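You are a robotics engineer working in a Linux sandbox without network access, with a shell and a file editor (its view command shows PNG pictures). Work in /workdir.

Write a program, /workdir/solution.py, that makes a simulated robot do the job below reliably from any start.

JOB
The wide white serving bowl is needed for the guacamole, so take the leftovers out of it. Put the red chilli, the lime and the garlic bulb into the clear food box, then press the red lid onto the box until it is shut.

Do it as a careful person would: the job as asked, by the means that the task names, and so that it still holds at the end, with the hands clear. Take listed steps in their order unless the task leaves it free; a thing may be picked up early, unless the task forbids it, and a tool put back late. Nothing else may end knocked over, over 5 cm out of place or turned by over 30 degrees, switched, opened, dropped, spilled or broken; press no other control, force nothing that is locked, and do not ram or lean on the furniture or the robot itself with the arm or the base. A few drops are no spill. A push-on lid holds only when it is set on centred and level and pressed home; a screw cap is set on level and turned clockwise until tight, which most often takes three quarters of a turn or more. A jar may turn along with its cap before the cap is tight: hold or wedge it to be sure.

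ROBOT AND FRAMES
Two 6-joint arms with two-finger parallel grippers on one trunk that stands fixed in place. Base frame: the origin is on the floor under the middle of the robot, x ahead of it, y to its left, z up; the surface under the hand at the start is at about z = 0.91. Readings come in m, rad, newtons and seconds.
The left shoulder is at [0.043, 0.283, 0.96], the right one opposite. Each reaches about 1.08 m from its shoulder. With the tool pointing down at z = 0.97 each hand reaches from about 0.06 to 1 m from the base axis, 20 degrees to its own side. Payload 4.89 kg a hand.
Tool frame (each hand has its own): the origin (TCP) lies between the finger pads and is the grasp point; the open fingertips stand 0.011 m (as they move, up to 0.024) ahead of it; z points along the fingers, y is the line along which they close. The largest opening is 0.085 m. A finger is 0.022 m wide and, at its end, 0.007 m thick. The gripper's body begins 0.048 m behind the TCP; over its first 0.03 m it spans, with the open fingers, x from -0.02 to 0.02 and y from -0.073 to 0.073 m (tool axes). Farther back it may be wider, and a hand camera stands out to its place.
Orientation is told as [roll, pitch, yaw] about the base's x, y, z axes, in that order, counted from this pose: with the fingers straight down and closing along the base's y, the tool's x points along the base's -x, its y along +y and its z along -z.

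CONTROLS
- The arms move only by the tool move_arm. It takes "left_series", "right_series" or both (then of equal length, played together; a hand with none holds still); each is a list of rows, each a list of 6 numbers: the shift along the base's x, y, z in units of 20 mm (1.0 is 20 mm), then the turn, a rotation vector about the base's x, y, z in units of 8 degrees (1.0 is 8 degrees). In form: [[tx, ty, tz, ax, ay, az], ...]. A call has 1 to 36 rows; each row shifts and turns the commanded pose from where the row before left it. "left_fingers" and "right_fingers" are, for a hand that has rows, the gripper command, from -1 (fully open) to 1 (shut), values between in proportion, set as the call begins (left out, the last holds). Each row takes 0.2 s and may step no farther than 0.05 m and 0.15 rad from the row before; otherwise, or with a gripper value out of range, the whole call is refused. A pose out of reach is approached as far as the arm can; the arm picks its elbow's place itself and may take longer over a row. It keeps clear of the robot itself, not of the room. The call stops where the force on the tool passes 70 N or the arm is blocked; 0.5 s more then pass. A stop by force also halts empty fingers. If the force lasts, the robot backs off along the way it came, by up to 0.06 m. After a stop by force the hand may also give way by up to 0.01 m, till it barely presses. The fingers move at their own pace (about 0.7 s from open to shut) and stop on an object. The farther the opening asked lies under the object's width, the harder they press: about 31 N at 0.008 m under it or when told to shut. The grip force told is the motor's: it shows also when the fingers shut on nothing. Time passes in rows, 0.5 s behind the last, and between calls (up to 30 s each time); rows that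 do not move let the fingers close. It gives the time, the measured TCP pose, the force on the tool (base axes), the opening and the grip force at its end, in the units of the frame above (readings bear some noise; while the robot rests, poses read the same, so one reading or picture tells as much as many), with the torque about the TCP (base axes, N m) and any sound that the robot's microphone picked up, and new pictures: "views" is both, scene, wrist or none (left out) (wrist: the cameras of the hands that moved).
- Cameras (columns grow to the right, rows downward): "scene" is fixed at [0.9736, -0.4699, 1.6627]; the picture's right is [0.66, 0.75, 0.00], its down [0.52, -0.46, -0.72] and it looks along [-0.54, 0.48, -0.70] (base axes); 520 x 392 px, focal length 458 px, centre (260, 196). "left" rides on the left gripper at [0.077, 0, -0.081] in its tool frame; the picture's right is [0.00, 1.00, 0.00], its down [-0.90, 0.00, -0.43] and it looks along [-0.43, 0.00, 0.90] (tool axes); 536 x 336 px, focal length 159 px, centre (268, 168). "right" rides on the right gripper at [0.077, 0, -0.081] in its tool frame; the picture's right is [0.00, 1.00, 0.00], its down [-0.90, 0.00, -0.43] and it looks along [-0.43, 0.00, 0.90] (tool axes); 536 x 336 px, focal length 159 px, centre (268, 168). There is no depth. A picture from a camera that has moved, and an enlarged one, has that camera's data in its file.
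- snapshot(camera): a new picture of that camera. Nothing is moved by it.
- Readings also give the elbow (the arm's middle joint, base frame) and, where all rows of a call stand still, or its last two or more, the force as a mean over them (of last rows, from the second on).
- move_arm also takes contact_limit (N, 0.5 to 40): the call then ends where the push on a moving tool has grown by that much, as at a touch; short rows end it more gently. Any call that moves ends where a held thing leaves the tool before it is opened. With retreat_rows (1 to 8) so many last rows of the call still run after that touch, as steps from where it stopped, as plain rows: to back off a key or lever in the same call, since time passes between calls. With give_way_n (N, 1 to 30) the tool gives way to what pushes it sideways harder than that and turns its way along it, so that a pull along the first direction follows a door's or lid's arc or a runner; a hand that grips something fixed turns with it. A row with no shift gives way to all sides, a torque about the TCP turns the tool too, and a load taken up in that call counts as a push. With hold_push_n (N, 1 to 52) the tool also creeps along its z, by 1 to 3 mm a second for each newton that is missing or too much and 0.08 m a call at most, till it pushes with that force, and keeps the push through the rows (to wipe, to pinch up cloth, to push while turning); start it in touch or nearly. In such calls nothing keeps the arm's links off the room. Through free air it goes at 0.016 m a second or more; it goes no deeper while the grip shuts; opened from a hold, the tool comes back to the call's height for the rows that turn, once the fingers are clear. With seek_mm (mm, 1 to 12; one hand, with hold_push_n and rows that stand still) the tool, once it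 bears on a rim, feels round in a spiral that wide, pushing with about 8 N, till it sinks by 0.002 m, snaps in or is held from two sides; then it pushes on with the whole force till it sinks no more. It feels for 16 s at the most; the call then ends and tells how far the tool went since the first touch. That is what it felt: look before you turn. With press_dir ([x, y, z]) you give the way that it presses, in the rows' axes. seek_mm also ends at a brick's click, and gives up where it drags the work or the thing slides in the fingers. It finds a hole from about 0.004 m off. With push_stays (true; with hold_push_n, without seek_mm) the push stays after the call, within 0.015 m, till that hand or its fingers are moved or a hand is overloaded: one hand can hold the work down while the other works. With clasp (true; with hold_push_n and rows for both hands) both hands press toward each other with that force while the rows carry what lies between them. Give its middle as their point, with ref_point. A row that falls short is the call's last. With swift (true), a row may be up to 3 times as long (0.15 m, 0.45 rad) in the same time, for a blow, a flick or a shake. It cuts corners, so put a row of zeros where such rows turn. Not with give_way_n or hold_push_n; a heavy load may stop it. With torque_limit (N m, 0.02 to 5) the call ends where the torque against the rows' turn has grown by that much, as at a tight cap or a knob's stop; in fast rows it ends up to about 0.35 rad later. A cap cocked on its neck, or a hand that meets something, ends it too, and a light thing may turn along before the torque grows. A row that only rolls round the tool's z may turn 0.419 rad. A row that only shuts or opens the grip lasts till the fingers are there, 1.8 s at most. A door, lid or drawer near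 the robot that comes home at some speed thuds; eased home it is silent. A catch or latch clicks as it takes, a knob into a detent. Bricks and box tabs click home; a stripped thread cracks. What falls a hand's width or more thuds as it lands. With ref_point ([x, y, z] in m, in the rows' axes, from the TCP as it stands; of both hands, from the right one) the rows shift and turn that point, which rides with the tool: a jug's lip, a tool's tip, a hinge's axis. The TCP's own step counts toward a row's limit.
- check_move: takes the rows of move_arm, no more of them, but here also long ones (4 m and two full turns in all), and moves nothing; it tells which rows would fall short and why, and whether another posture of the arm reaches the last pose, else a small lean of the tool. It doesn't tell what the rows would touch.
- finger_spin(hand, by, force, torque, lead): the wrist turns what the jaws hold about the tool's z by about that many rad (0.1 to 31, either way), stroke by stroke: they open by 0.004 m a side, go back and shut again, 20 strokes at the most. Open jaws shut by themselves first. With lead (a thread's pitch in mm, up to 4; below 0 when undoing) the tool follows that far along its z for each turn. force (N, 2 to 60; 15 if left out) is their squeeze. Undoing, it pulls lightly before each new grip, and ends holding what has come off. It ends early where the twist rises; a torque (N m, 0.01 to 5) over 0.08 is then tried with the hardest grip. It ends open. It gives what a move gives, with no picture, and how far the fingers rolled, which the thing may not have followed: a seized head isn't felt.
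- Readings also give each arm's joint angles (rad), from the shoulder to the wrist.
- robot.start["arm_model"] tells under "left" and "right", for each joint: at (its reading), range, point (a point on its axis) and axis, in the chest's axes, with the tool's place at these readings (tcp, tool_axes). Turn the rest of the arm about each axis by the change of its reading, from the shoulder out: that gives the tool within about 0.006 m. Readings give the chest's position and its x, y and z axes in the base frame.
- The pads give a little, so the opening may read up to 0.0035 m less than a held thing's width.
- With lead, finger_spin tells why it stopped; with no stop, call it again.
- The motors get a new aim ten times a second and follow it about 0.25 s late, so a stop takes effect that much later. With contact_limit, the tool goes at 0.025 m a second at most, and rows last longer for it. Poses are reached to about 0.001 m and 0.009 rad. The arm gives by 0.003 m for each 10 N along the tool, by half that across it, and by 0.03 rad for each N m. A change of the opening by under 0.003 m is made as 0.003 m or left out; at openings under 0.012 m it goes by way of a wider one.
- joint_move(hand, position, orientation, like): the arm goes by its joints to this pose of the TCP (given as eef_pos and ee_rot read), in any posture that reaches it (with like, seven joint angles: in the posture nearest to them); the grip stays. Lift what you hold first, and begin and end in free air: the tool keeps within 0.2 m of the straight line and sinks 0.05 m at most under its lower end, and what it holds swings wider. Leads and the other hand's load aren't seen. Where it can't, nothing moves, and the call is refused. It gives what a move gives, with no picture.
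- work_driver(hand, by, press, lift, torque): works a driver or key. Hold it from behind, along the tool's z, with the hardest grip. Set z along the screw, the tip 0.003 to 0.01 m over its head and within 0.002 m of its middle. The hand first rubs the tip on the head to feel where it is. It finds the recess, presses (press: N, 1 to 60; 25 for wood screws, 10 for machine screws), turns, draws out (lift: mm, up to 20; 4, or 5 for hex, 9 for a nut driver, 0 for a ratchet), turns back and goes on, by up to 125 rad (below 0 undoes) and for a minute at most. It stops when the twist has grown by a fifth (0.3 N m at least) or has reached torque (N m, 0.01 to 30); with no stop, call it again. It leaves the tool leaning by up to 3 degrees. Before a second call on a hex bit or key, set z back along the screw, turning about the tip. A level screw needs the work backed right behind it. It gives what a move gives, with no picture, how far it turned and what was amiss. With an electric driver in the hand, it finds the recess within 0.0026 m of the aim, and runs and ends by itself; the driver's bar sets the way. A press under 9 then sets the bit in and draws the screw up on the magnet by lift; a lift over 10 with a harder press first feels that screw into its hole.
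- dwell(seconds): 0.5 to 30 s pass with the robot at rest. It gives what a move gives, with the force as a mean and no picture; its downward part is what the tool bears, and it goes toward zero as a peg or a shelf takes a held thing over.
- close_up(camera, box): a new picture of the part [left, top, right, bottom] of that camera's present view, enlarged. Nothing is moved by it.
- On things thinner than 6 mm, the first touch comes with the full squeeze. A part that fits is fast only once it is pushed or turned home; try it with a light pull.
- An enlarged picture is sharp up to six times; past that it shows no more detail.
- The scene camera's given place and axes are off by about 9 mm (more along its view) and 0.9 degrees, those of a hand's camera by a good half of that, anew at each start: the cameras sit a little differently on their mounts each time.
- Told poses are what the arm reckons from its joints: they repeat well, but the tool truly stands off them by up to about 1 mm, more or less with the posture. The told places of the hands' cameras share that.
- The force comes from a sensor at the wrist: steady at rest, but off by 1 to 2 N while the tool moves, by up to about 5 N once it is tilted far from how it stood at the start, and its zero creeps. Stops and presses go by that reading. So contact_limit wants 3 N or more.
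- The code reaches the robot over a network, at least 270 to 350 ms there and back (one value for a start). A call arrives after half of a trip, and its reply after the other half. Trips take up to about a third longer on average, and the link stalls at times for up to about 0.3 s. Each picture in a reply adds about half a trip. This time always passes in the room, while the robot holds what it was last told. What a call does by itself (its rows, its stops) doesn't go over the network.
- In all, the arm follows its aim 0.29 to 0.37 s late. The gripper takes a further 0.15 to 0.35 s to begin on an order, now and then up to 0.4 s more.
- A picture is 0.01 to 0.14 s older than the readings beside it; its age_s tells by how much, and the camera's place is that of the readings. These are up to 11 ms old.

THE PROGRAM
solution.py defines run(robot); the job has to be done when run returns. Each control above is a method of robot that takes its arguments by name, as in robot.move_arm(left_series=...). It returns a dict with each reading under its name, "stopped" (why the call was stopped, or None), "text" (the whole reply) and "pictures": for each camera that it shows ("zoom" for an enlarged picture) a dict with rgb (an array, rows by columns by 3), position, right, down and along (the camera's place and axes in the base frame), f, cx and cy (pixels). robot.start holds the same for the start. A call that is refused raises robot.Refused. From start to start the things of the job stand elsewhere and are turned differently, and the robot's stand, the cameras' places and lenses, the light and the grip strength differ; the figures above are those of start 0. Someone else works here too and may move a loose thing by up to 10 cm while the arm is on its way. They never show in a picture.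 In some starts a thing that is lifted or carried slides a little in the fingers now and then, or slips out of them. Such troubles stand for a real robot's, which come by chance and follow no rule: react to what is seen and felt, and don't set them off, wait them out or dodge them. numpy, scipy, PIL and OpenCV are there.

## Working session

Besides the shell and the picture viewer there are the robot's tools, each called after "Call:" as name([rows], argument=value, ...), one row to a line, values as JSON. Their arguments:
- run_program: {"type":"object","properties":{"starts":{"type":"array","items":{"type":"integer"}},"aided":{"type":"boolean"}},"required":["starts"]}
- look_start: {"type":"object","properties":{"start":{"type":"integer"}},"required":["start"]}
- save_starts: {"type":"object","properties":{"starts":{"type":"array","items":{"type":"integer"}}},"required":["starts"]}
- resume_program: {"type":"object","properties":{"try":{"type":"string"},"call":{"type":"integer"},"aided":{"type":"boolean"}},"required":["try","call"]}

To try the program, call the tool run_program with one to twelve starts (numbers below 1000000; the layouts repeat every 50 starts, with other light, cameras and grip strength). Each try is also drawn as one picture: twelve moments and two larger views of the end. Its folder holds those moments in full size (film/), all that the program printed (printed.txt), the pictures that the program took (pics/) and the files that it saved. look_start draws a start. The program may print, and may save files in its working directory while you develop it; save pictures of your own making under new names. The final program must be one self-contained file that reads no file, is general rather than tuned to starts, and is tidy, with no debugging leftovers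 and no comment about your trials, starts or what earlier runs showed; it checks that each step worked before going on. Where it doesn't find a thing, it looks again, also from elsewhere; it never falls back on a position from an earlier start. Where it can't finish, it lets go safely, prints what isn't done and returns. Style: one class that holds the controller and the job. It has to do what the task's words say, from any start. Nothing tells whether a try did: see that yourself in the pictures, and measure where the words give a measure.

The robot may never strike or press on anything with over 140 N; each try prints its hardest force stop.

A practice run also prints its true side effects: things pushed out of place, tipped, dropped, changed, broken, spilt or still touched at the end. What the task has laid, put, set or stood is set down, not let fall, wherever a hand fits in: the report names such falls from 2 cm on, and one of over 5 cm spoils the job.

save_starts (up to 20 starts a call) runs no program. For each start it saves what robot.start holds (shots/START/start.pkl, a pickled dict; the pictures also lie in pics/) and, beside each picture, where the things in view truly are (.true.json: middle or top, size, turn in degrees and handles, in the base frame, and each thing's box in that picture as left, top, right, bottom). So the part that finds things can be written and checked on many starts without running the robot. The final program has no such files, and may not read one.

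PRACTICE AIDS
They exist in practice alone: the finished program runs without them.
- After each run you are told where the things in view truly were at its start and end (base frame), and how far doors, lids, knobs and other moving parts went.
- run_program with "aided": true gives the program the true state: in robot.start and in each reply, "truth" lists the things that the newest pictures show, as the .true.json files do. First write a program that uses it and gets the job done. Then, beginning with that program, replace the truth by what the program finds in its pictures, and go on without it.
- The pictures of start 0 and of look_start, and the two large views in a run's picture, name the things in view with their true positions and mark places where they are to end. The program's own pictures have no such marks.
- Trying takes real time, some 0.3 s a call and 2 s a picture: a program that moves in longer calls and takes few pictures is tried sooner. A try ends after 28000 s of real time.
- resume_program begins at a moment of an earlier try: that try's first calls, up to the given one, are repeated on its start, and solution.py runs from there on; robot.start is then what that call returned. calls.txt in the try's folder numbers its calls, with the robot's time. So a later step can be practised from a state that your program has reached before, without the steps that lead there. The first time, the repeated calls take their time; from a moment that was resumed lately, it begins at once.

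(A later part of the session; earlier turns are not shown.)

```bash
cd /workdir && wc -l main.py && sed -n 1,330p main.py
```

```text
1385 main.py
"""Moves a chilli, a lime and a garlic bulb from a bowl into a clear box and presses its lid on.

Lengths are in metres and angles in radians; places are in the robot's base frame.
"""
from itertools import combinations, product
from types import SimpleNamespace as Record

import cv2
import numpy as np
from scipy.ndimage import binary_fill_holes
from scipy.optimize import least_squares
from scipy.spatial.transform import Rotation

UP = np.array([0.0, 0.0, 1.0])
COUNTER = 0.91
WORK_AREA = (0.30, 1.00, -0.62, 0.58)
MOVED_AT_MOST = 0.12

# The robot.
SIDE = {"left": 1, "right": -1}
TOOL_DOWN = np.diag([-1.0, 1.0, -1.0])
ROW_SHIFT, ROW_TURN, MAX_ROWS = 0.02, np.radians(8), 36
ARM_SPAN, WRIST_ASIDE, WRIST_LINK, TOOL_LENGTH = 0.803, 0.134, 0.1, 0.242
MAX_OPENING = 0.085
TIP_AHEAD = ([0, 0.017, 0.034, 0.051, 0.068, 0.085], [0.0246, 0.0249, 0.0237, 0.0212, 0.0176, 0.0119])
FINGER_THICKNESS = ([0, 0.003, 0.007, 0.03, 0.046, 0.062], [0.0075, 0.0075, 0.013, 0.018, 0.031, 0.037])
CAMERA_ON_TOOL = np.array([0.077, 0.0, -0.081])
CLEAR_SIGHT = CAMERA_ON_TOOL - (0.02, 0, 0)
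FINGER_HALF_WIDTH = 0.011

# Things with a rounded rectangle for an outline: its half length, half width and corner radius,
# the height of the thing's origin, and the (inset, height) of the edges that form its silhouette.
SHAPES = {
    "box": Record(outline=(0.081, 0.045, 0.025), z=COUNTER + 0.058, levels=[(0, 0)]),
    "bowl": Record(outline=(0.1255, 0.1255, 0.1255), z=COUNTER + 0.0995, levels=[(0, 0)]),
    "lid": Record(outline=(0.0848, 0.0488, 0.030), z=COUNTER, levels=[(0, 0), (0, 0.013), (0.001, 0.0155), (0.003, 0.017)]),
}
# The inside of each vessel from floor to rim, as (distance outward from its outline, height).
INSIDES = {
    "box": np.array([(-0.045, 0.004), (-0.013, 0.004), (-0.0058, 0.061)]) + (0, COUNTER),
    "bowl": np.array([(-0.1255, 0.0077), (-0.0755, 0.0077), (-0.0665, 0.0125), (-0.0575, 0.019), (-0.0475, 0.029),
                      (-0.0275, 0.053), (-0.0175, 0.068), (-0.0045, 0.1)]) + (0, COUNTER),
}
BOX_FLOOR, BOX_RIM, BOWL_RIM = INSIDES["box"][0, 1], INSIDES["box"][-1, 1], INSIDES["bowl"][-1, 1]
LID_PANEL, LID_GRIP, LID_RIM_WIDTH, LID_OPENING, LID_FORCE = 0.013, 0.0432, 0.012, 0.024, 38
LID_SHUT = BOX_RIM - 0.010

# Each food is a chain of balls: (place along its axis, bow to the side, radius). The chilli's stem is at the high end.
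CHILLI = np.array([(-0.06, -0.008, 0.0012), (-0.042, -0.001, 0.0033), (-0.026, 0.0032, 0.0048), (-0.008, 0.006, 0.0065),
                   (0.014, 0.0043, 0.0081), (0.028, 0.0015, 0.0078), (0.036, -0.0015, 0.0085), (0.048, -0.001, 0.002), (0.06, -0.001, 0.0015)])
FOODS = {
    "chilli": np.column_stack([np.interp(np.linspace(-0.06, 0.06, 31), CHILLI[:, 0], column) for column in CHILLI.T]),
    "lime": np.array([(-0.008, 0, 0.0208), (-0.004, 0, 0.0232), (0, 0, 0.024), (0.004, 0, 0.0232), (0.008, 0, 0.0208)]),
    "garlic bulb": np.array([(0, 0, 0.026)]),
}
RADIUS = {name: chain[:, 2].max() for name, chain in FOODS.items()}
HALF_LENGTH = {name: chain[-1, 0] + chain[-1, 2] for name, chain in FOODS.items()}
CHILLI_RED_END, CHILLI_FLATNESS = 0.034, 0.36
# How much more room the fingers leave round each food than its balls take.
BERTH = {"chilli": 0.003, "lime": 0.0, "garlic bulb": 0.003}
FOOD_PIXEL = 0.0007
APPROACH, GRASP_ROOM, RELEASE_GAP = 0.1, 0.005, 0.009
# How far the fingertips reach past a food's middle.
GRASP_DEPTH = {"chilli": 0.0065, "lime": 0.009, "garlic bulb": 0.014}
# The openings asked in turn, counted from a food's width, and the grip force that is enough to carry it.
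# Each lies clearly above or under the width, since the gripper does not hold a bare touch steadily.
SQUEEZES = {"chilli": ((0.003, -0.0065, -0.0095), 5), "lime": ((0.002, -0.007, -0.011), 7), "garlic bulb": ((0.006, -0.002, -0.006, -0.01), 10)}
# How far from the box's middle a food lies when it is against a side (chilli) or an end (lime).
TUCKED = {"chilli": 0.024, "lime": 0.037}

# Poses (x, y to the hand's own side, height over the counter, yaw) from which the cameras are calibrated, and spare ones.
LOOKOUTS = (((0.56, 0.24, 0.26, -1.4), (0.52, 0.20, 0.19, 0), (0.56, 0.24, 0.21, 1.4)),
            ((0.50, 0.34, 0.22, 0.7), (0.60, 0.30, 0.24, -0.7), (0.48, 0.24, 0.17, -1.6)))


class LeftoverPacker:
    """Controller, perception and job."""

    def __init__(self, robot):
        self.robot = robot
        self.reading = robot.start
        self.heard = ""
        self.aim = {hand: self.pose(hand) for hand in SIDE}
        chest = np.array(robot.start["chest position"])
        self.base = {hand: chest + robot.start["arm_model"][hand]["point"][0] for hand in SIDE}
        self.mount = {camera: np.zeros(6) for camera in SIDE}
        self.camera_axes = {hand: self.pose(hand)[1].T @ self.view(hand, robot.start["pictures"][hand]).axes for hand in SIDE}
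        self.tone = {}
        self.things = {}
        self.foods = {}
        self.held = None
        self.missed_at = np.zeros(3)
        self.undone = [*FOODS, "lid"]

    # ------------------------------------------------------------------ geometry

    @staticmethod
    def turn(vector):
        return Rotation.from_rotvec(vector).as_matrix()

    @staticmethod
    def turn_between(start, end):
        return Rotation.from_matrix(end @ start.T).as_rotvec()

    def apart(self, first, second):
        """The distance between two poses, with the turn counted at a lever of a hand's breadth."""
        return np.linalg.norm(first[0] - second[0]) + 0.08 * np.linalg.norm(self.turn_between(first[1], second[1]))

    @staticmethod
    def unit(vectors):
        return vectors / np.maximum(np.linalg.norm(vectors, axis=-1, keepdims=True), 1e-9)

    @staticmethod
    def heading(vector):
        return np.arctan2(vector[1], vector[0])

    def attitude(self, yaw, tilt=(0, 0, 0)):
        """Tool axes: fingers down, turned by yaw, then leaned by a level rotation vector."""
        return self.turn(np.array(tilt, float)) @ self.turn(yaw * UP) @ TOOL_DOWN

    def yaw_and_tilt(self, hand, position, axes):
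        """The inverse of attitude, with the yaw counted within the range of the last joint."""
        tilt = self.unit(np.cross(UP, -axes[:, 2])) * np.arccos(np.clip(-axes[2, 2], -1, 1))
        yaw = self.heading((self.turn(-tilt) @ axes @ TOOL_DOWN)[:, 0])
        middle = self.middle_yaw(hand, position)
        return middle + (yaw - middle + np.pi) % (2 * np.pi) - np.pi, tilt

    def middle_yaw(self, hand, position):
        """The direction in which the arm points when its wrist is over this place."""
        out = position - self.base[hand]
        return self.heading(out) + SIDE[hand] * np.arcsin(min(1, WRIST_ASIDE / np.hypot(out[0], out[1])))

    def reaches(self, hand, position, axes):
        wrist = position - TOOL_LENGTH * axes[:, 2]
        middle = self.middle_yaw(hand, wrist)
        aside = np.array([-np.sin(middle), np.cos(middle), 0])
        forearm_end = wrist + SIDE[hand] * WRIST_ASIDE * aside - WRIST_LINK * self.unit(np.cross(axes[:, 2], aside))
        span = np.linalg.norm(forearm_end - self.base[hand])
        return 0.2 < span < ARM_SPAN and axes[:2, 0] @ [np.cos(middle), np.sin(middle)] < 0.85

    def leaning_pose(self, hand, point, yaw, offset=np.zeros(3)):
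        """The most upright pose in reach that puts the tool point `offset` at `point`."""
        middle = self.middle_yaw(hand, point)
        for lean in np.radians(np.arange(0, 41, 4)):
            axes = self.attitude(yaw, lean * np.array([np.sin(middle), -np.cos(middle), 0]))
            if self.reaches(hand, point - axes @ offset, axes):
                break
        return point - axes @ offset, axes

    @staticmethod
    def outline(half_length, half_width, radius, spacing=0.003):
        """Points round a rounded rectangle and their outward normals."""
        points, normals = [], []
        core = np.array([half_length, half_width]) - radius
        corners = core * [(1, 1), (-1, 1), (-1, -1), (1, -1), (1, 1)]
        for k in range(4):
            count = round(radius * np.pi / 2 / spacing)
            for angle in (k + (np.arange(count) + 0.5) / count) * np.pi / 2:
                normals.append((np.cos(angle), np.sin(angle), 0))
                points.append((*corners[k], 0))
            count = round(np.linalg.norm(corners[k + 1] - corners[k]) / spacing)
            for step in range(count):
                normals.append((-np.sin(k * np.pi / 2), np.cos(k * np.pi / 2), 0))
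                points.append((*(corners[k] + (corners[k + 1] - corners[k]) * (step + 0.5) / count), 0))
        return np.array(points) + radius * np.array(normals), np.array(normals)

    def outward(self, name, points, thing=None):
        """How far points lie outside a thing's outline, seen from above."""
        half_length, half_width, radius = SHAPES[name].outline
        thing = thing or self.things[name]
        over = np.abs(((points - thing.position) @ thing.axes)[..., :2]) - (half_length - radius, half_width - radius)
        return np.linalg.norm(np.maximum(over, 0), axis=-1) + np.minimum(over.max(-1), 0) - radius

    def laid_flat(self, name, pose):
        """The pose of a thing that stands on the counter with the place and heading of this pose."""
        return Record(position=np.append(pose.position[:2], SHAPES[name].z), axes=self.turn(self.heading(pose.axes[:, 0]) * UP))

    def vessel_at(self, point):
        return next((name for name in INSIDES if name in self.things and self.outward(name, point) < -0.006), None)

    def resting_height(self, name, point):
        """The height of a food's middle when it lies at this place."""
        radius, vessel = RADIUS[name], self.vessel_at(point)
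        if vessel != "bowl":
            return radius + (BOX_FLOOR if vessel else COUNTER)
        across = np.linspace(-radius, radius, 21)
        return (np.interp(self.outward("bowl", point) + across, *INSIDES["bowl"].T) + np.sqrt(np.maximum(radius ** 2 - across ** 2, 0))).max()

    @staticmethod
    def balls(name, food):
        return food.centre + FOODS[name][:, :2] @ [food.axis, food.bow], FOODS[name][:, 2]

    @staticmethod
    def carried(food, position, axes):
        """A food's pose, given in a frame, in the base frame."""
        return Record(centre=position + axes @ food.centre, axis=axes @ food.axis, bow=axes @ food.bow)

    @staticmethod
    def within(food, position, axes):
        """The inverse of carried."""
        return Record(centre=(food.centre - position) @ axes, axis=food.axis @ axes, bow=food.bow @ axes)

    @staticmethod
    def tip_ahead(opening):
        return np.interp(opening, *TIP_AHEAD)

    def hand_points(self, opening):
        """Points on the surface of the fingers, their links, the gripper's body and the camera, in the tool frame."""
        tip, points = self.tip_ahead(opening), []
        for side, x in product((-1, 1), (-1, 0, 1)):
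            for back in np.arange(0, 0.063, 0.005):
                points.append((x * 0.009, side * (opening / 2 + np.interp(back, *FINGER_THICKNESS)), tip - back))
            for back, out, half in ((0, 0, 0.011), (0, 0.007, 0.011), (0.015, 0.007, 0.011), (0.03, 0.007, 0.011),
                                    (0.042, 0.012, 0.0195), (0.056, 0.012, 0.0195)):
                points.append((x * half, side * (opening / 2 + out), tip - back))
            points += [(x * 0.01, side * 0.069, -0.07), (x * 0.037, side * 0.025, -0.08)]
            points.append(CAMERA_ON_TOOL + (x * 0.024, side * 0.024, 0.012))
        return np.array(points)

    def clearance(self, points, vessel, ignore=None):
        """Distance of points from the counter, the vessels and the foods; the work is done inside `vessel`."""
        height = points[..., 2]
        gap = height - COUNTER
        for name, profile in INSIDES.items():
            outward = self.outward(name, points)
            if name == vessel:
                along = self.unit(np.diff(profile, axis=0))
                free = ((height[..., None] - profile[:-1, 1]) * along[:, 0] - (outward[..., None] - profile[:-1, 0]) * along[:, 1]).min(-1)
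            else:
                free = outward
            gap = np.minimum(gap, np.maximum(free, height - profile[-1, 1]))
        return np.minimum(gap, self.food_clearance(points, ignore))

    def food_clearance(self, points, ignore):
        """Distance of points from the foods, allowing for ends that stand higher than is seen from above."""
        gap = np.full(points.shape[:-1], np.inf)
        for name, food in self.foods.items():
            if name != ignore:
                centres, radii = self.balls(name, food)
                for centre, radius in zip(centres[::2], radii[::2]):
                    offset = abs(points - centre)
                    offset[..., 2] = np.maximum(offset[..., 2] - 0.25 * np.linalg.norm(centre - food.centre), 0)
                    gap = np.minimum(gap, np.linalg.norm(offset, axis=-1) - radius - BERTH[name])
        return gap

    # ------------------------------------------------------------------ motion

    def pose(self, hand):
        axes = Rotation.from_euler("xyz", self.reading[hand + "_ee_rot"]).as_matrix() @ TOOL_DOWN
        return np.array(self.reading[hand + "_eef_pos"]), axes

    def opening(self, hand):
        return self.reading[hand + "_width"]

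    def grip_force(self, hand):
        return self.reading[hand + "_finger_force"]

    def path(self, hand, goals, step):
        """Poses, one for each row, from the commanded pose through the goals."""
        poses = [self.aim[hand]]
        for position, axes in goals:
            start = poses[-1][0]
            yaw0, tilt0 = self.yaw_and_tilt(hand, *poses[-1])
            yaw1, tilt1 = self.yaw_and_tilt(hand, position, axes)
            angle = abs(yaw1 - yaw0) + np.linalg.norm(tilt1 - tilt0)
            count = int(max(np.linalg.norm(position - start) / step, angle / 0.14)) + 1
            for part in np.arange(1, count + 1) / count:
                poses.append((start + part * (position - start), self.attitude(yaw0 + part * (yaw1 - yaw0), tilt0 + part * (tilt1 - tilt0))))
        return poses

    def play(self, paths, **options):
        """Runs the hands along their paths together; tells whether they came to the end."""
        length = max(len(poses) for poses in paths.values())
        paths = {hand: poses + poses[-1:] * (length - len(poses)) for hand, poses in paths.items()}
        for first in range(0, length - 1, MAX_ROWS):
            parts = {hand: poses[first:first + MAX_ROWS + 1] for hand, poses in paths.items()}
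            series = {hand + "_series": [[*((b[0] - a[0]) / ROW_SHIFT).tolist(), *(self.turn_between(a[1], b[1]) / ROW_TURN).tolist()]
                                         for a, b in zip(poses, poses[1:])] for hand, poses in parts.items()}
            self.reading = self.robot.move_arm(**series, **options)
            self.heard += " ".join(line for line in self.reading["text"].splitlines() if line.startswith("heard"))
            arrived = [self.follow_aim(hand, poses[-1]) for hand, poses in parts.items()]
            if self.reading["stopped"] or not all(arrived):
                return False
        return True

    def follow_aim(self, hand, end):
        """Keeps the commanded pose from drifting off the measured one; tells whether the hand came to the path's end."""
        (position, axes), (goal, goal_axes) = self.pose(hand), end
        miss, twist = np.linalg.norm(goal - position), np.linalg.norm(self.turn_between(goal_axes, axes))
        self.aim[hand] = (goal if miss < 0.0012 else position, goal_axes if twist < 0.012 else axes)
        return miss < 0.005 and twist < 0.03

    def move(self, hand, *goals, step=0.04, opening=None, touch=None):
        """Moves through the goals; with `touch` it ends at a contact of that force. It goes on if a load has only shifted."""
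        options = {} if touch is None else {"contact_limit": touch}
        if opening is not None:
            options[hand + "_fingers"] = float(np.clip(1 - 2 * opening / MAX_OPENING, -1, 1))
        for _ in range(3):
            poses = self.path(hand, goals, step)
            if self.play({hand: poses}, **options):
                return True
            if "held thing" not in (self.reading["stopped"] or "") or not self.still_holding():
                break
            goals = poses[1 + np.argmin([self.apart(pose, self.aim[hand]) for pose in poses[:-1]]):]
        return False

    def shift(self, hand, offset, **options):
        return self.move(hand, (self.aim[hand][0] + offset, self.aim[hand][1]), **options)

    def set_fingers(self, hand, opening):
        self.move(hand, self.aim[hand], opening=opening)

    def travel(self, hand, position, axes, **options):
        """Goes to a pose by a way on which the hand and its load pass over everything."""
        self.make_room(hand, position)
        goals, height = [], BOWL_RIM + (0.045 if self.held is None else 0.07)
        if np.linalg.norm((position - self.aim[hand][0])[:2]) > 0.03 or np.linalg.norm(self.turn_between(axes, self.aim[hand][1])) > 0.3:
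            for place, turned in (self.aim[hand], (position, axes)):
                raised = np.append(place[:2], max(place[2], height))
                upright = self.reaches(hand, raised, turned)
                goals.append((raised, turned) if upright else self.leaning_pose(hand, raised, self.yaw_and_tilt(hand, place, turned)[0]))
        return self.move(hand, *goals, (position, axes), **options)

    def parking(self, hand):
        return np.array([0.42, SIDE[hand] * 0.56, COUNTER + 0.28]), self.attitude(0)

    def park(self, hand):
        position, axes = self.aim[hand]
        if np.linalg.norm(position - self.parking(hand)[0]) > 0.02:
            raised = np.append(position[:2], max(position[2], BOWL_RIM + 0.07))
```

```bash
cd /workdir && sed -n 330,700p main.py
```

```text
            raised = np.append(position[:2], max(position[2], BOWL_RIM + 0.07))
            self.move(hand, self.leaning_pose(hand, raised, self.yaw_and_tilt(hand, position, axes)[0]), self.parking(hand), step=0.045)

    def make_room(self, hand, position):
        """Parks the other hand if it stands near where this one is going."""
        other = "left" if hand == "right" else "right"
        if SIDE[other] * (self.aim[other][0][1] - position[1]) < 0.45:
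            self.park(other)

    def handiest(self, point, preferred):
        """The preferred hand, unless only the other one can work upright at this place."""
        upright = [hand for hand in SIDE if self.reaches(hand, point, self.attitude(self.middle_yaw(hand, point)))]
        if preferred in upright:
            return preferred
        return upright[0] if upright else min(SIDE, key=lambda hand: np.linalg.norm(point - self.base[hand]))

    # ------------------------------------------------------------------ cameras

    def view(self, camera, picture, mount=None):
        """A picture with its camera's pose, corrected for the error of the mount."""
        mount = self.mount[camera] if mount is None else mount
        axes = Rotation.from_matrix(np.column_stack([picture["right"], picture["down"], picture["along"]])).as_matrix()
        return Record(camera=camera, rgb=picture["rgb"], f=picture["f"], centre=np.array([picture["cx"], picture["cy"]]),
                      origin=picture["position"] + axes @ mount[:3], axes=axes @ self.turn(mount[3:]))

    @staticmethod
    def project(view, points):
        local = (points - view.origin) @ view.axes
        return view.centre + view.f * local[..., :2] / np.maximum(local[..., 2:], 1e-3)

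    def rays(self, view, pixels):
        flat = (pixels - view.centre) / view.f
        return self.unit(np.concatenate([flat, np.ones_like(flat[..., :1])], -1) @ view.axes.T)

    def on_plane(self, view, pixels, height):
        rays = self.rays(view, pixels)
        return view.origin + rays * (height - view.origin[2]) / rays[..., 2:]

    @staticmethod
    def sample(image, pixels):
        pixels = (pixels - 0.5).astype(np.float32)
        return cv2.remap(image, pixels[..., 0], pixels[..., 1], cv2.INTER_LINEAR)

    @staticmethod
    def grid(area, spacing, height):
        x, y = np.meshgrid(np.arange(*area[:2], spacing), np.arange(*area[2:], spacing), indexing="ij")
        return np.stack([x, y, np.full_like(x, height)], -1)

    @staticmethod
    def colours(rgb, blur):
        """Redness, yellowness and brightness as logarithms, which shade leaves the first two of unchanged."""
        logs = np.log(cv2.GaussianBlur(rgb.astype(np.float32), (0, 0), blur) + 6)
        return logs[..., 0] - logs[..., 1], logs[..., :2].mean(-1) - logs[..., 2], logs.mean(-1)

    def snapshot(self, hand):
        return self.robot.snapshot(camera=hand)["pictures"][hand]

    def close_up(self, hand, point, radius):
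        """An enlarged view of what lies within `radius` of a point."""
        whole = self.robot.start["pictures"][hand]
        size = np.array(whole["rgb"].shape[1::-1])
        position, axes = self.pose(hand)
        camera = Record(origin=position + axes @ CAMERA_ON_TOOL, axes=axes @ self.camera_axes[hand], f=whole["f"], centre=size / 2)
        pixels = self.project(camera, point + self.outline(radius, radius, radius, 0.02)[0])
        low, high = np.clip(pixels.min(0), 0, size), np.clip(pixels.max(0), 0, size)
        half = size / 2 * np.clip(((high - low) / size).max(), 1 / 6, 1)
        middle = np.clip((low + high) / 2, half, size - half)
        if half[0] > 0.42 * size[0]:
            return self.view(hand, self.snapshot(hand))
        reply = self.robot.close_up(camera=hand, box=[*(middle - half).tolist(), *(middle + half).tolist()])
        return self.view(hand, reply["pictures"]["zoom"])

    def look_down(self, hand, point, height, yaw=None, **options):
        """Brings the hand's camera over a point, by the least turn and lean that the arm's reach allows."""
        point = np.append(point[:2], height)
        now = self.yaw_and_tilt(hand, *self.aim[hand])[0]
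        middle = self.middle_yaw(hand, point)
        yaws = [np.clip(now, middle - 2.3, middle + 2.3) if yaw is None else yaw, *(middle + np.linspace(-2.3, 2.3, 11))]
        poses = [self.leaning_pose(hand, point, choice, CLEAR_SIGHT) for choice in yaws]
        costs = [abs(choice - yaws[0]) + 8 * np.arccos(min(1, -axes[2, 2])) for choice, (_, axes) in zip(yaws, poses)]
        return self.travel(hand, *poses[int(np.argmin(costs))], **options)

    def counter_texture(self, view, grid):
        """The fine pattern of the bare counter, seen from straight above, and where it is to be seen."""
        rgb = self.sample(view.rgb.astype(np.float32), self.project(view, grid))
        red, yellow, bright = self.colours(rgb, 1.5)
        tone = self.tone[view.camera]
        bare = (abs(red - tone.red) < 0.09) & (abs(yellow - tone.yellow) < 0.19) & (bright > tone.bright - 0.55)
        bare = cv2.erode(bare.astype(np.float32), np.ones((7, 7)))
        grey = np.log(rgb + 6).mean(-1)
        level = cv2.GaussianBlur(grey * bare, (0, 0), 4) / (cv2.GaussianBlur(bare, (0, 0), 4) + 1e-4)
        return np.clip(cv2.GaussianBlur(grey, (0, 0), 0.8) - level, -0.08, 0.08) * bare, bare

    @staticmethod
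    def match_patches(first, second, reach, half=14):
        """Rows of (cell in the first texture, matching cell in the second), to a fraction of a cell."""
        covered, edge, pairs = cv2.blur(first[1] * second[1], (2 * half + 1,) * 2), half + reach, []
        for i, j in product(*(range(edge, size - edge, half) for size in covered.shape)):
            if covered[i, j] < 0.9:
                continue
            fit = cv2.matchTemplate(second[0][i - edge:i + edge + 1, j - edge:j + edge + 1],
                                    first[0][i - half:i + half + 1, j - half:j + half + 1], cv2.TM_CCOEFF_NORMED)
            a, b = np.unravel_index(fit.argmax(), fit.shape)
            if fit[a, b] < 0.55 or not (0 < a < 2 * reach and 0 < b < 2 * reach):
                continue
            before, after = fit[[a - 1, a], [b, b - 1]], fit[[a + 1, a], [b, b + 1]]
            bend = 2 * fit[a, b] - before - after
            if bend.min() > 0.03:
                pairs.append([(i, j), (i + a - reach, j + b - reach) + (after - before) / bend / 2])
        return np.array(pairs).reshape(-1, 2, 2)

    def calibrate(self, hand, pictures):
        """Finds how the camera sits on its mount, so that the counter's pattern coincides in all pictures."""
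        x, y, _ = np.mean([picture["position"] for picture in pictures], 0)
        spacing = 0.0015
        grid = self.grid((x - 0.25, x + 0.4, y - 0.35, y + 0.35), spacing, COUNTER)
        views = [self.view(hand, picture) for picture in pictures]
        red, yellow, bright = self.colours(np.vstack([self.sample(view.rgb, self.project(view, grid)) for view in views]), 1.5)
        beige = (bright > 3.9) & (yellow > np.percentile(yellow[bright > 3.9], 60) - 0.15) & (red < 0.4)
        self.tone[hand] = Record(red=np.median(red[beige]), yellow=np.median(yellow[beige]), bright=np.median(bright[beige]))
        for reach, scale in ((15, 0.001), (4, 0.0004), (3, 0.0003)):
            views = [self.view(hand, picture) for picture in pictures]
            textures = [self.counter_texture(view, grid) for view in views]
            links = []
            for a, b in combinations(range(len(views)), 2):
                points = grid[0, 0] + np.pad(self.match_patches(textures[a], textures[b], reach) * spacing, ((0, 0), (0, 0), (0, 1)))
                links.append((a, self.project(views[a], points[:, 0]), b, self.project(views[b], points[:, 1])))

            def misfit(mount):
                seen = [self.view(hand, picture, mount) for picture in pictures]
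                gaps = [self.on_plane(seen[a], at_a, COUNTER) - self.on_plane(seen[b], at_b, COUNTER) for a, at_a, b, at_b in links]
                return np.append(np.vstack(gaps)[:, :2], 0.02 * mount)

            for loss in ("soft_l1", "cauchy"):
                result = least_squares(misfit, self.mount[hand], loss=loss, f_scale=scale, x_scale=0.01)
                self.mount[hand] = result.x
        return len(result.fun) > 400 and np.median(abs(result.fun)) < 0.0006

    # ------------------------------------------------------------------ finding the box, the bowl and the lid

    def contrast(self, name, view):
        """An image that rises where one leaves the thing, and where that image can be trusted."""
        red, yellow, bright = self.colours(view.rgb, 0.7)
        tone = self.tone[view.camera]
        if name == "lid":
            rgb = cv2.GaussianBlur(view.rgb.astype(np.float32), (0, 0), 0.6)
            image, usable = (rgb[..., 1] - rgb[..., 0]) / (rgb.sum(-1) + 15) * 0.8, rgb.max(-1) > 0.3 * np.exp(tone.bright)
        else:
            image, usable = yellow, (bright > tone.bright - 1.1) & (red < tone.red + 0.42) & (red > tone.red - 0.25)
        return image, cv2.erode(usable.astype(np.float32), np.ones((3, 3)))

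    def search(self, name, views, area, height=None):
        """The place and turn within `area` where the thing's outline best meets the edges in the views."""
        spacing, shape = 0.003, SHAPES[name]
        points, normals = self.outline(*shape.outline)
        half = int(np.abs(points).max() * 1.15 / spacing) + 1
        height = shape.z if height is None else height
        grid = self.grid(np.array(area) + half * spacing * np.array([-1, 1, -1, 1]), spacing, height + shape.levels[-1][1] / 2)
        field, count = 0, 0
        for view in views:
            image, usable = (self.sample(layer, self.project(view, grid)) for layer in self.contrast(name, view))
            usable = cv2.erode((usable > 0.99).astype(np.float32), np.ones((3, 3)))
            slope = np.stack(np.gradient(cv2.GaussianBlur(image, (0, 0), 0.8)), -1)
            field = field + slope / np.sqrt((slope ** 2).sum(-1, keepdims=True) + 0.012 ** 2) * usable[..., None]
            count = count + usable
        field /= np.maximum(count, max(1, len(views) / 3))[..., None]
        best = Record(score=-1)
        for yaw in np.radians([0] if name == "bowl" else np.arange(0, 180, 4)):
            axes = self.turn(yaw * UP)
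            kernel = np.zeros((2 * half + 1, 2 * half + 1, 2), np.float32)
            np.add.at(kernel, tuple(np.round((points @ axes.T)[:, :2].T / spacing).astype(int) + half), (normals @ axes.T)[:, :2] / len(points))
            scores = sum(cv2.filter2D(field[..., k], -1, kernel[..., k]) for k in (0, 1))[half:-half, half:-half]
            i, j = np.unravel_index(scores.argmax(), scores.shape)
            if scores[i, j] > best.score:
                best = Record(score=scores[i, j], position=np.append(grid[i + half, j + half, :2], height), axes=axes)
        return best

    def trace_edges(self, name, view, layers, position, axes, reach):
        """Looks for the thing's edge across its expected silhouette."""
        points, normals = self.outline(*SHAPES[name].outline)
        levels = np.stack([points - inset * normals + height * UP for inset, height in SHAPES[name].levels])
        sights = self.unit(levels @ axes.T + position - view.origin)
        outward, tangent = normals @ axes.T, np.cross(UP, normals) @ axes.T
        across = np.cross(tangent, sights[0])
        across *= np.sign((across * outward).sum(-1, keepdims=True))
        model = levels[(sights * across).sum(-1).argmax(0), np.arange(len(points))]
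        world = model @ axes.T + position
        pixels = self.project(view, world)
        along = self.project(view, world + 0.001 * tangent) - pixels
        normal = self.unit(along[:, ::-1] * (1, -1))
        normal *= np.sign((normal * (self.project(view, world + 0.001 * across) - pixels)).sum(-1, keepdims=True))
        scale = np.linalg.norm(world - view.origin, axis=1) / view.f
        width = round(2 * max(1.5, 0.0007 / np.median(scale)))
        span = int(2 * max(reach / np.median(scale), 2)) + width
        steps = np.arange(-span, span + 1) / 2
        lines = pixels[:, None] + steps[:, None] * normal[:, None]
        profile = np.mean([self.sample(layers[0], lines + k * along[:, None]) for k in np.linspace(-1, 1, 5)], 0)
        usable = cv2.erode((self.sample(layers[1], lines) > 0.99).astype(np.uint8), np.ones((1, 2 * width + 1))) > 0
        usable[:, :width] = usable[:, -width:] = False
        rise = np.where(usable, cv2.filter2D(profile, -1, np.sign(np.arange(-width, width + 1.0))[None] / width), -1)
        peak = np.clip(rise.argmax(1), 1, len(steps) - 2)
        before, top, after = (rise[np.arange(len(points)), peak + k] for k in (-1, 0, 1))
        found = (top > 0.045) & (before > -1) & (after > -1)
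        offset = steps[peak] + (after - before) / np.maximum(2 * top - before - after, 1e-6) / 4
        return Record(view=view, model=model[found], pixels=(pixels + offset[:, None] * normal)[found], normal=normal[found],
                      scale=scale[found], facing=normals[found], in_sight=usable[:, span].sum())

    def fit_outline(self, name, views, start, free=(0, 1, 5), stiffness=0.02):
        """Refines a pose on the silhouette, in the `free` ones of its three shifts and three turns."""
        layers = [self.contrast(name, view) for view in views]
        free, change = list(free), np.zeros(len(free))

        def moved(values):
            full = np.zeros(6)
            full[free] = values
            return start.position + full[:3], self.turn(full[3:]) @ start.axes

        def misfit(values):
            position, axes = moved(values)
            gaps = [((edge.pixels - self.project(edge.view, edge.model @ axes.T + position)) * edge.normal).sum(-1) * edge.scale for edge in edges]
            return np.concatenate([*gaps, values * stiffness])

        for reach in (0.008, 0.005, 0.003, 0.0015):
            edges = [self.trace_edges(name, view, layer, *moved(change), reach) for view, layer in zip(views, layers)]
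            result = least_squares(misfit, change, loss="cauchy", f_scale=reach / 5, x_scale=0.01)
            change = result.x
        facing = np.vstack([edge.facing for edge in edges])[abs(result.fun[:-len(free)]) < (0.002 if name == "bowl" else 0.001), :2]
        share = len(facing) / max(1, sum(edge.in_sight for edge in edges))
        position, axes = moved(change)
        return Record(position=position, axes=axes, share=share, sure=share > 0.55 and len(facing) > 50 and np.linalg.eigvalsh(facing.T @ facing)[0] > 10)

    def rough_lid(self, view):
        """The lid's pose in any attitude, roughly, from the outline of the largest red patch."""
        red, _, bright = self.colours(view.rgb, 1.0)
        tone, best = self.tone[view.camera], Record(error=np.inf)
        mask = cv2.morphologyEx((red > tone.red + 0.5).astype(np.uint8), cv2.MORPH_OPEN, self.disc(7))
        hiding = cv2.dilate(((bright < tone.bright - 1.5) & (mask == 0)).astype(np.uint8), self.disc(9), borderType=cv2.BORDER_CONSTANT, borderValue=1)
        for contour in sorted(cv2.findContours(mask, cv2.RETR_EXTERNAL, cv2.CHAIN_APPROX_NONE)[0], key=cv2.contourArea)[-1:]:
            pixels = contour[::len(contour) // 150 + 1, 0]
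            pixels = pixels[hiding[pixels[:, 1], pixels[:, 0]] == 0] + 0.5
            if len(pixels) < 30:
                break
            flat, rays = self.on_plane(view, pixels, COUNTER + 0.04), self.rays(view, pixels)
            yaw = self.heading(np.linalg.svd(flat - flat.mean(0), full_matrices=False)[2][0])

            def placed(values):
                return Record(position=values[:3], axes=self.turn(values[5] * UP) @ self.turn(np.append(values[3:5], 0)))

            def misfit(values):
                lid = placed(values)
                normal = lid.axes[:, 2]
                return self.outward("lid", view.origin + rays * (((lid.position - view.origin) @ normal + 0.009) / (rays @ normal))[:, None], lid)

            for tilt in ((0, 0), (0.7, 0), (-0.7, 0), (0, 0.4), (0, -0.4)):
                result = least_squares(misfit, [*flat.mean(0), *tilt, yaw], loss="soft_l1", f_scale=0.002, x_scale=[0.01] * 3 + [0.2] * 3, max_nfev=40)
                if result.cost < best.error and COUNTER - 0.015 < result.x[2] < BOWL_RIM + 0.02:
                    best = placed(result.x)
                    best.error = result.cost
        return best if np.isfinite(best.error) else None

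    def fits(self, name, view, area):
        """Yields poses that the thing may have in the view. The lid need not lie flat on the counter."""
        old = self.things.get(name)
        if old is not None and abs(old.position[2] - SHAPES[name].z) < 1e-6:
            yield self.fit_outline(name, [view], old)
        yield self.fit_outline(name, [view], self.search(name, [view], area))
        for start in (old, self.rough_lid(view)) if name == "lid" else ():
            if start is not None:
                found = self.fit_outline(name, [view], start, range(6))
                if found.position[2] < COUNTER + 0.004:
                    found = self.fit_outline(name, [view], self.laid_flat(name, found))
                yield found

    def detect(self, name, view, area=WORK_AREA):
        """Updates a thing's pose if the view shows it within the area."""
        best = Record(share=0)
        for found in self.fits(name, view, area):
            if found.sure and found.share > best.share:
                best = found
            if best.share > 0.85:
                break
        if best.share:
            self.update(name, best)
        return best.share > 0

    def measure(self, name, view, reach=0.05):
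        """Updates a thing's pose if the view shows it near where it was."""
        x, y, _ = self.things[name].position
        return self.detect(name, view, (x - reach, x + reach, y - reach, y + reach))

    def trusts(self, place, confirmed):
        """Judges a last look at a place. What is missed there twice, and found there in between, is only hard to see."""
        missed_before, self.missed_at = self.missed_at, np.zeros(3) if confirmed else place
        return confirmed or np.linalg.norm(place - missed_before) < 0.006

    def is_in_place(self, name, hand, tolerance):
        """Takes a last look at a thing from where the hand is; tells whether it is still where it was."""
        before = self.things[name].position
        seen = self.measure(name, self.close_up(hand, before, 0.1))
        return self.trusts(before, seen and np.linalg.norm((self.things[name].position - before)[:2]) < tolerance)

    def update(self, name, found):
        """Notes a new pose, with the same end ahead as before; what lies in a vessel goes with it."""
        old = self.things.get(name)
        if old is not None:
            if old.axes[:, 0] @ found.axes[:, 0] < 0:
                found.axes = found.axes @ self.turn(np.pi * UP)
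            for key, food in self.foods.items():
                if self.vessel_at(food.centre) == name:
                    self.foods[key] = self.carried(self.within(food, old.position, old.axes), found.position, found.axes)
        self.things[name] = found

    def survey(self, first=None):
        """Yields views of the whole counter from one place after another."""
        places = [(0.55, 0.0), (0.55, 0.27), (0.55, -0.27), (0.75, 0.2), (0.75, -0.2), (0.42, 0.15), (0.42, -0.15), (0.6, 0.48), (0.6, -0.48)]
        for x, y in places if first is None else [first[:2], *places]:
            hand = "left" if y >= 0 else "right"
            self.look_down(hand, np.array([x, y]), COUNTER + 0.32, yaw=0)
            yield self.view(hand, self.snapshot(hand))

    def locate(self, name, hand):
        """Measures a thing from above, looking round for it if it is not where it was; gives the view."""
        others = self.survey()
        while True:
            for _ in range(2 if name in self.things else 0):
                self.look_down(hand, self.things[name].position, max(self.things[name].position[2] + 0.18, BOWL_RIM + 0.13))
                view = self.close_up(hand, self.things[name].position, SHAPES[name].outline[0] + 0.02)
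                if self.measure(name, view):
                    return view
                if not self.detect(name, self.view(hand, self.snapshot(hand))):
                    break
            if not any(self.detect(name, view) for view in others):
                raise RuntimeError(f"the {name} was not found")

    # ------------------------------------------------------------------ finding the foods

    def facing_view(self, view, point, radius):
        """The view redrawn as if aimed straight at a point, at a fixed scale there."""
        along = self.unit(point - view.origin)
        right = self.unit(np.cross(view.axes[:, 1], along))
        half = int(radius / FOOD_PIXEL)
        aimed = Record(camera=view.camera, origin=view.origin, axes=np.column_stack([right, np.cross(along, right), along]),
                       f=np.linalg.norm(point - view.origin) / FOOD_PIXEL, centre=np.array([half, half], float))
        pixels = np.stack(np.meshgrid(*[np.arange(2 * half) + 0.5] * 2), -1)
        aimed.rgb = self.sample(view.rgb, self.project(view, view.origin + self.rays(aimed, pixels)))
        return aimed

    def food_blobs(self, name, view, in_bowl):
        """Outlines of the patches that have the food's colour, and a mask of what may hide a part of them."""
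        tone = self.tone[view.camera]
        red, yellow, bright = (layer - level for layer, level in zip(self.colours(view.rgb, 1.0), (tone.red, tone.yellow, tone.bright)))
        masks = {"chilli": red > 0.5, "lime": (red < -0.1) & (0.5 * yellow - 0.75 * red > 0.08)}
        hiding = bright < -1.5
        for other, mask in masks.items():
            hiding = (hiding & ~mask) if other == name else (hiding | mask)
        if name not in masks:
            pink = red - 0.3 * yellow
            hiding |= (red < -0.2) | (bright < -1.2) | (pink > 0.13)
            outlines = self.round_patches((red if in_bowl else np.clip(pink, -0.03, 0.06)) + 0.02 * bright, hiding)
            insides = [cv2.fillPoly(np.zeros(pink.shape, np.uint8), [outline], 1) > 0 for outline in outlines]
            return [outline for outline, inside in zip(outlines, insides)
                    if inside.sum() * FOOD_PIXEL ** 2 > 0.0011 and np.median(pink[inside]) > 0.018 and np.median(yellow[inside]) < -0.07], hiding
        mask = binary_fill_holes(masks[name]).astype(np.uint8)
        mask = cv2.morphologyEx(mask, cv2.MORPH_OPEN, self.disc(3 if name == "chilli" else 21))
        contours = cv2.findContours(mask, cv2.RETR_EXTERNAL, cv2.CHAIN_APPROX_NONE)[0]
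        return [contour[:, 0] for contour in contours if 0.0004 < cv2.contourArea(contour) * FOOD_PIXEL ** 2 < 0.0045], hiding

    @staticmethod
    def disc(size):
        return cv2.getStructuringElement(cv2.MORPH_ELLIPSE, (size, size))
```

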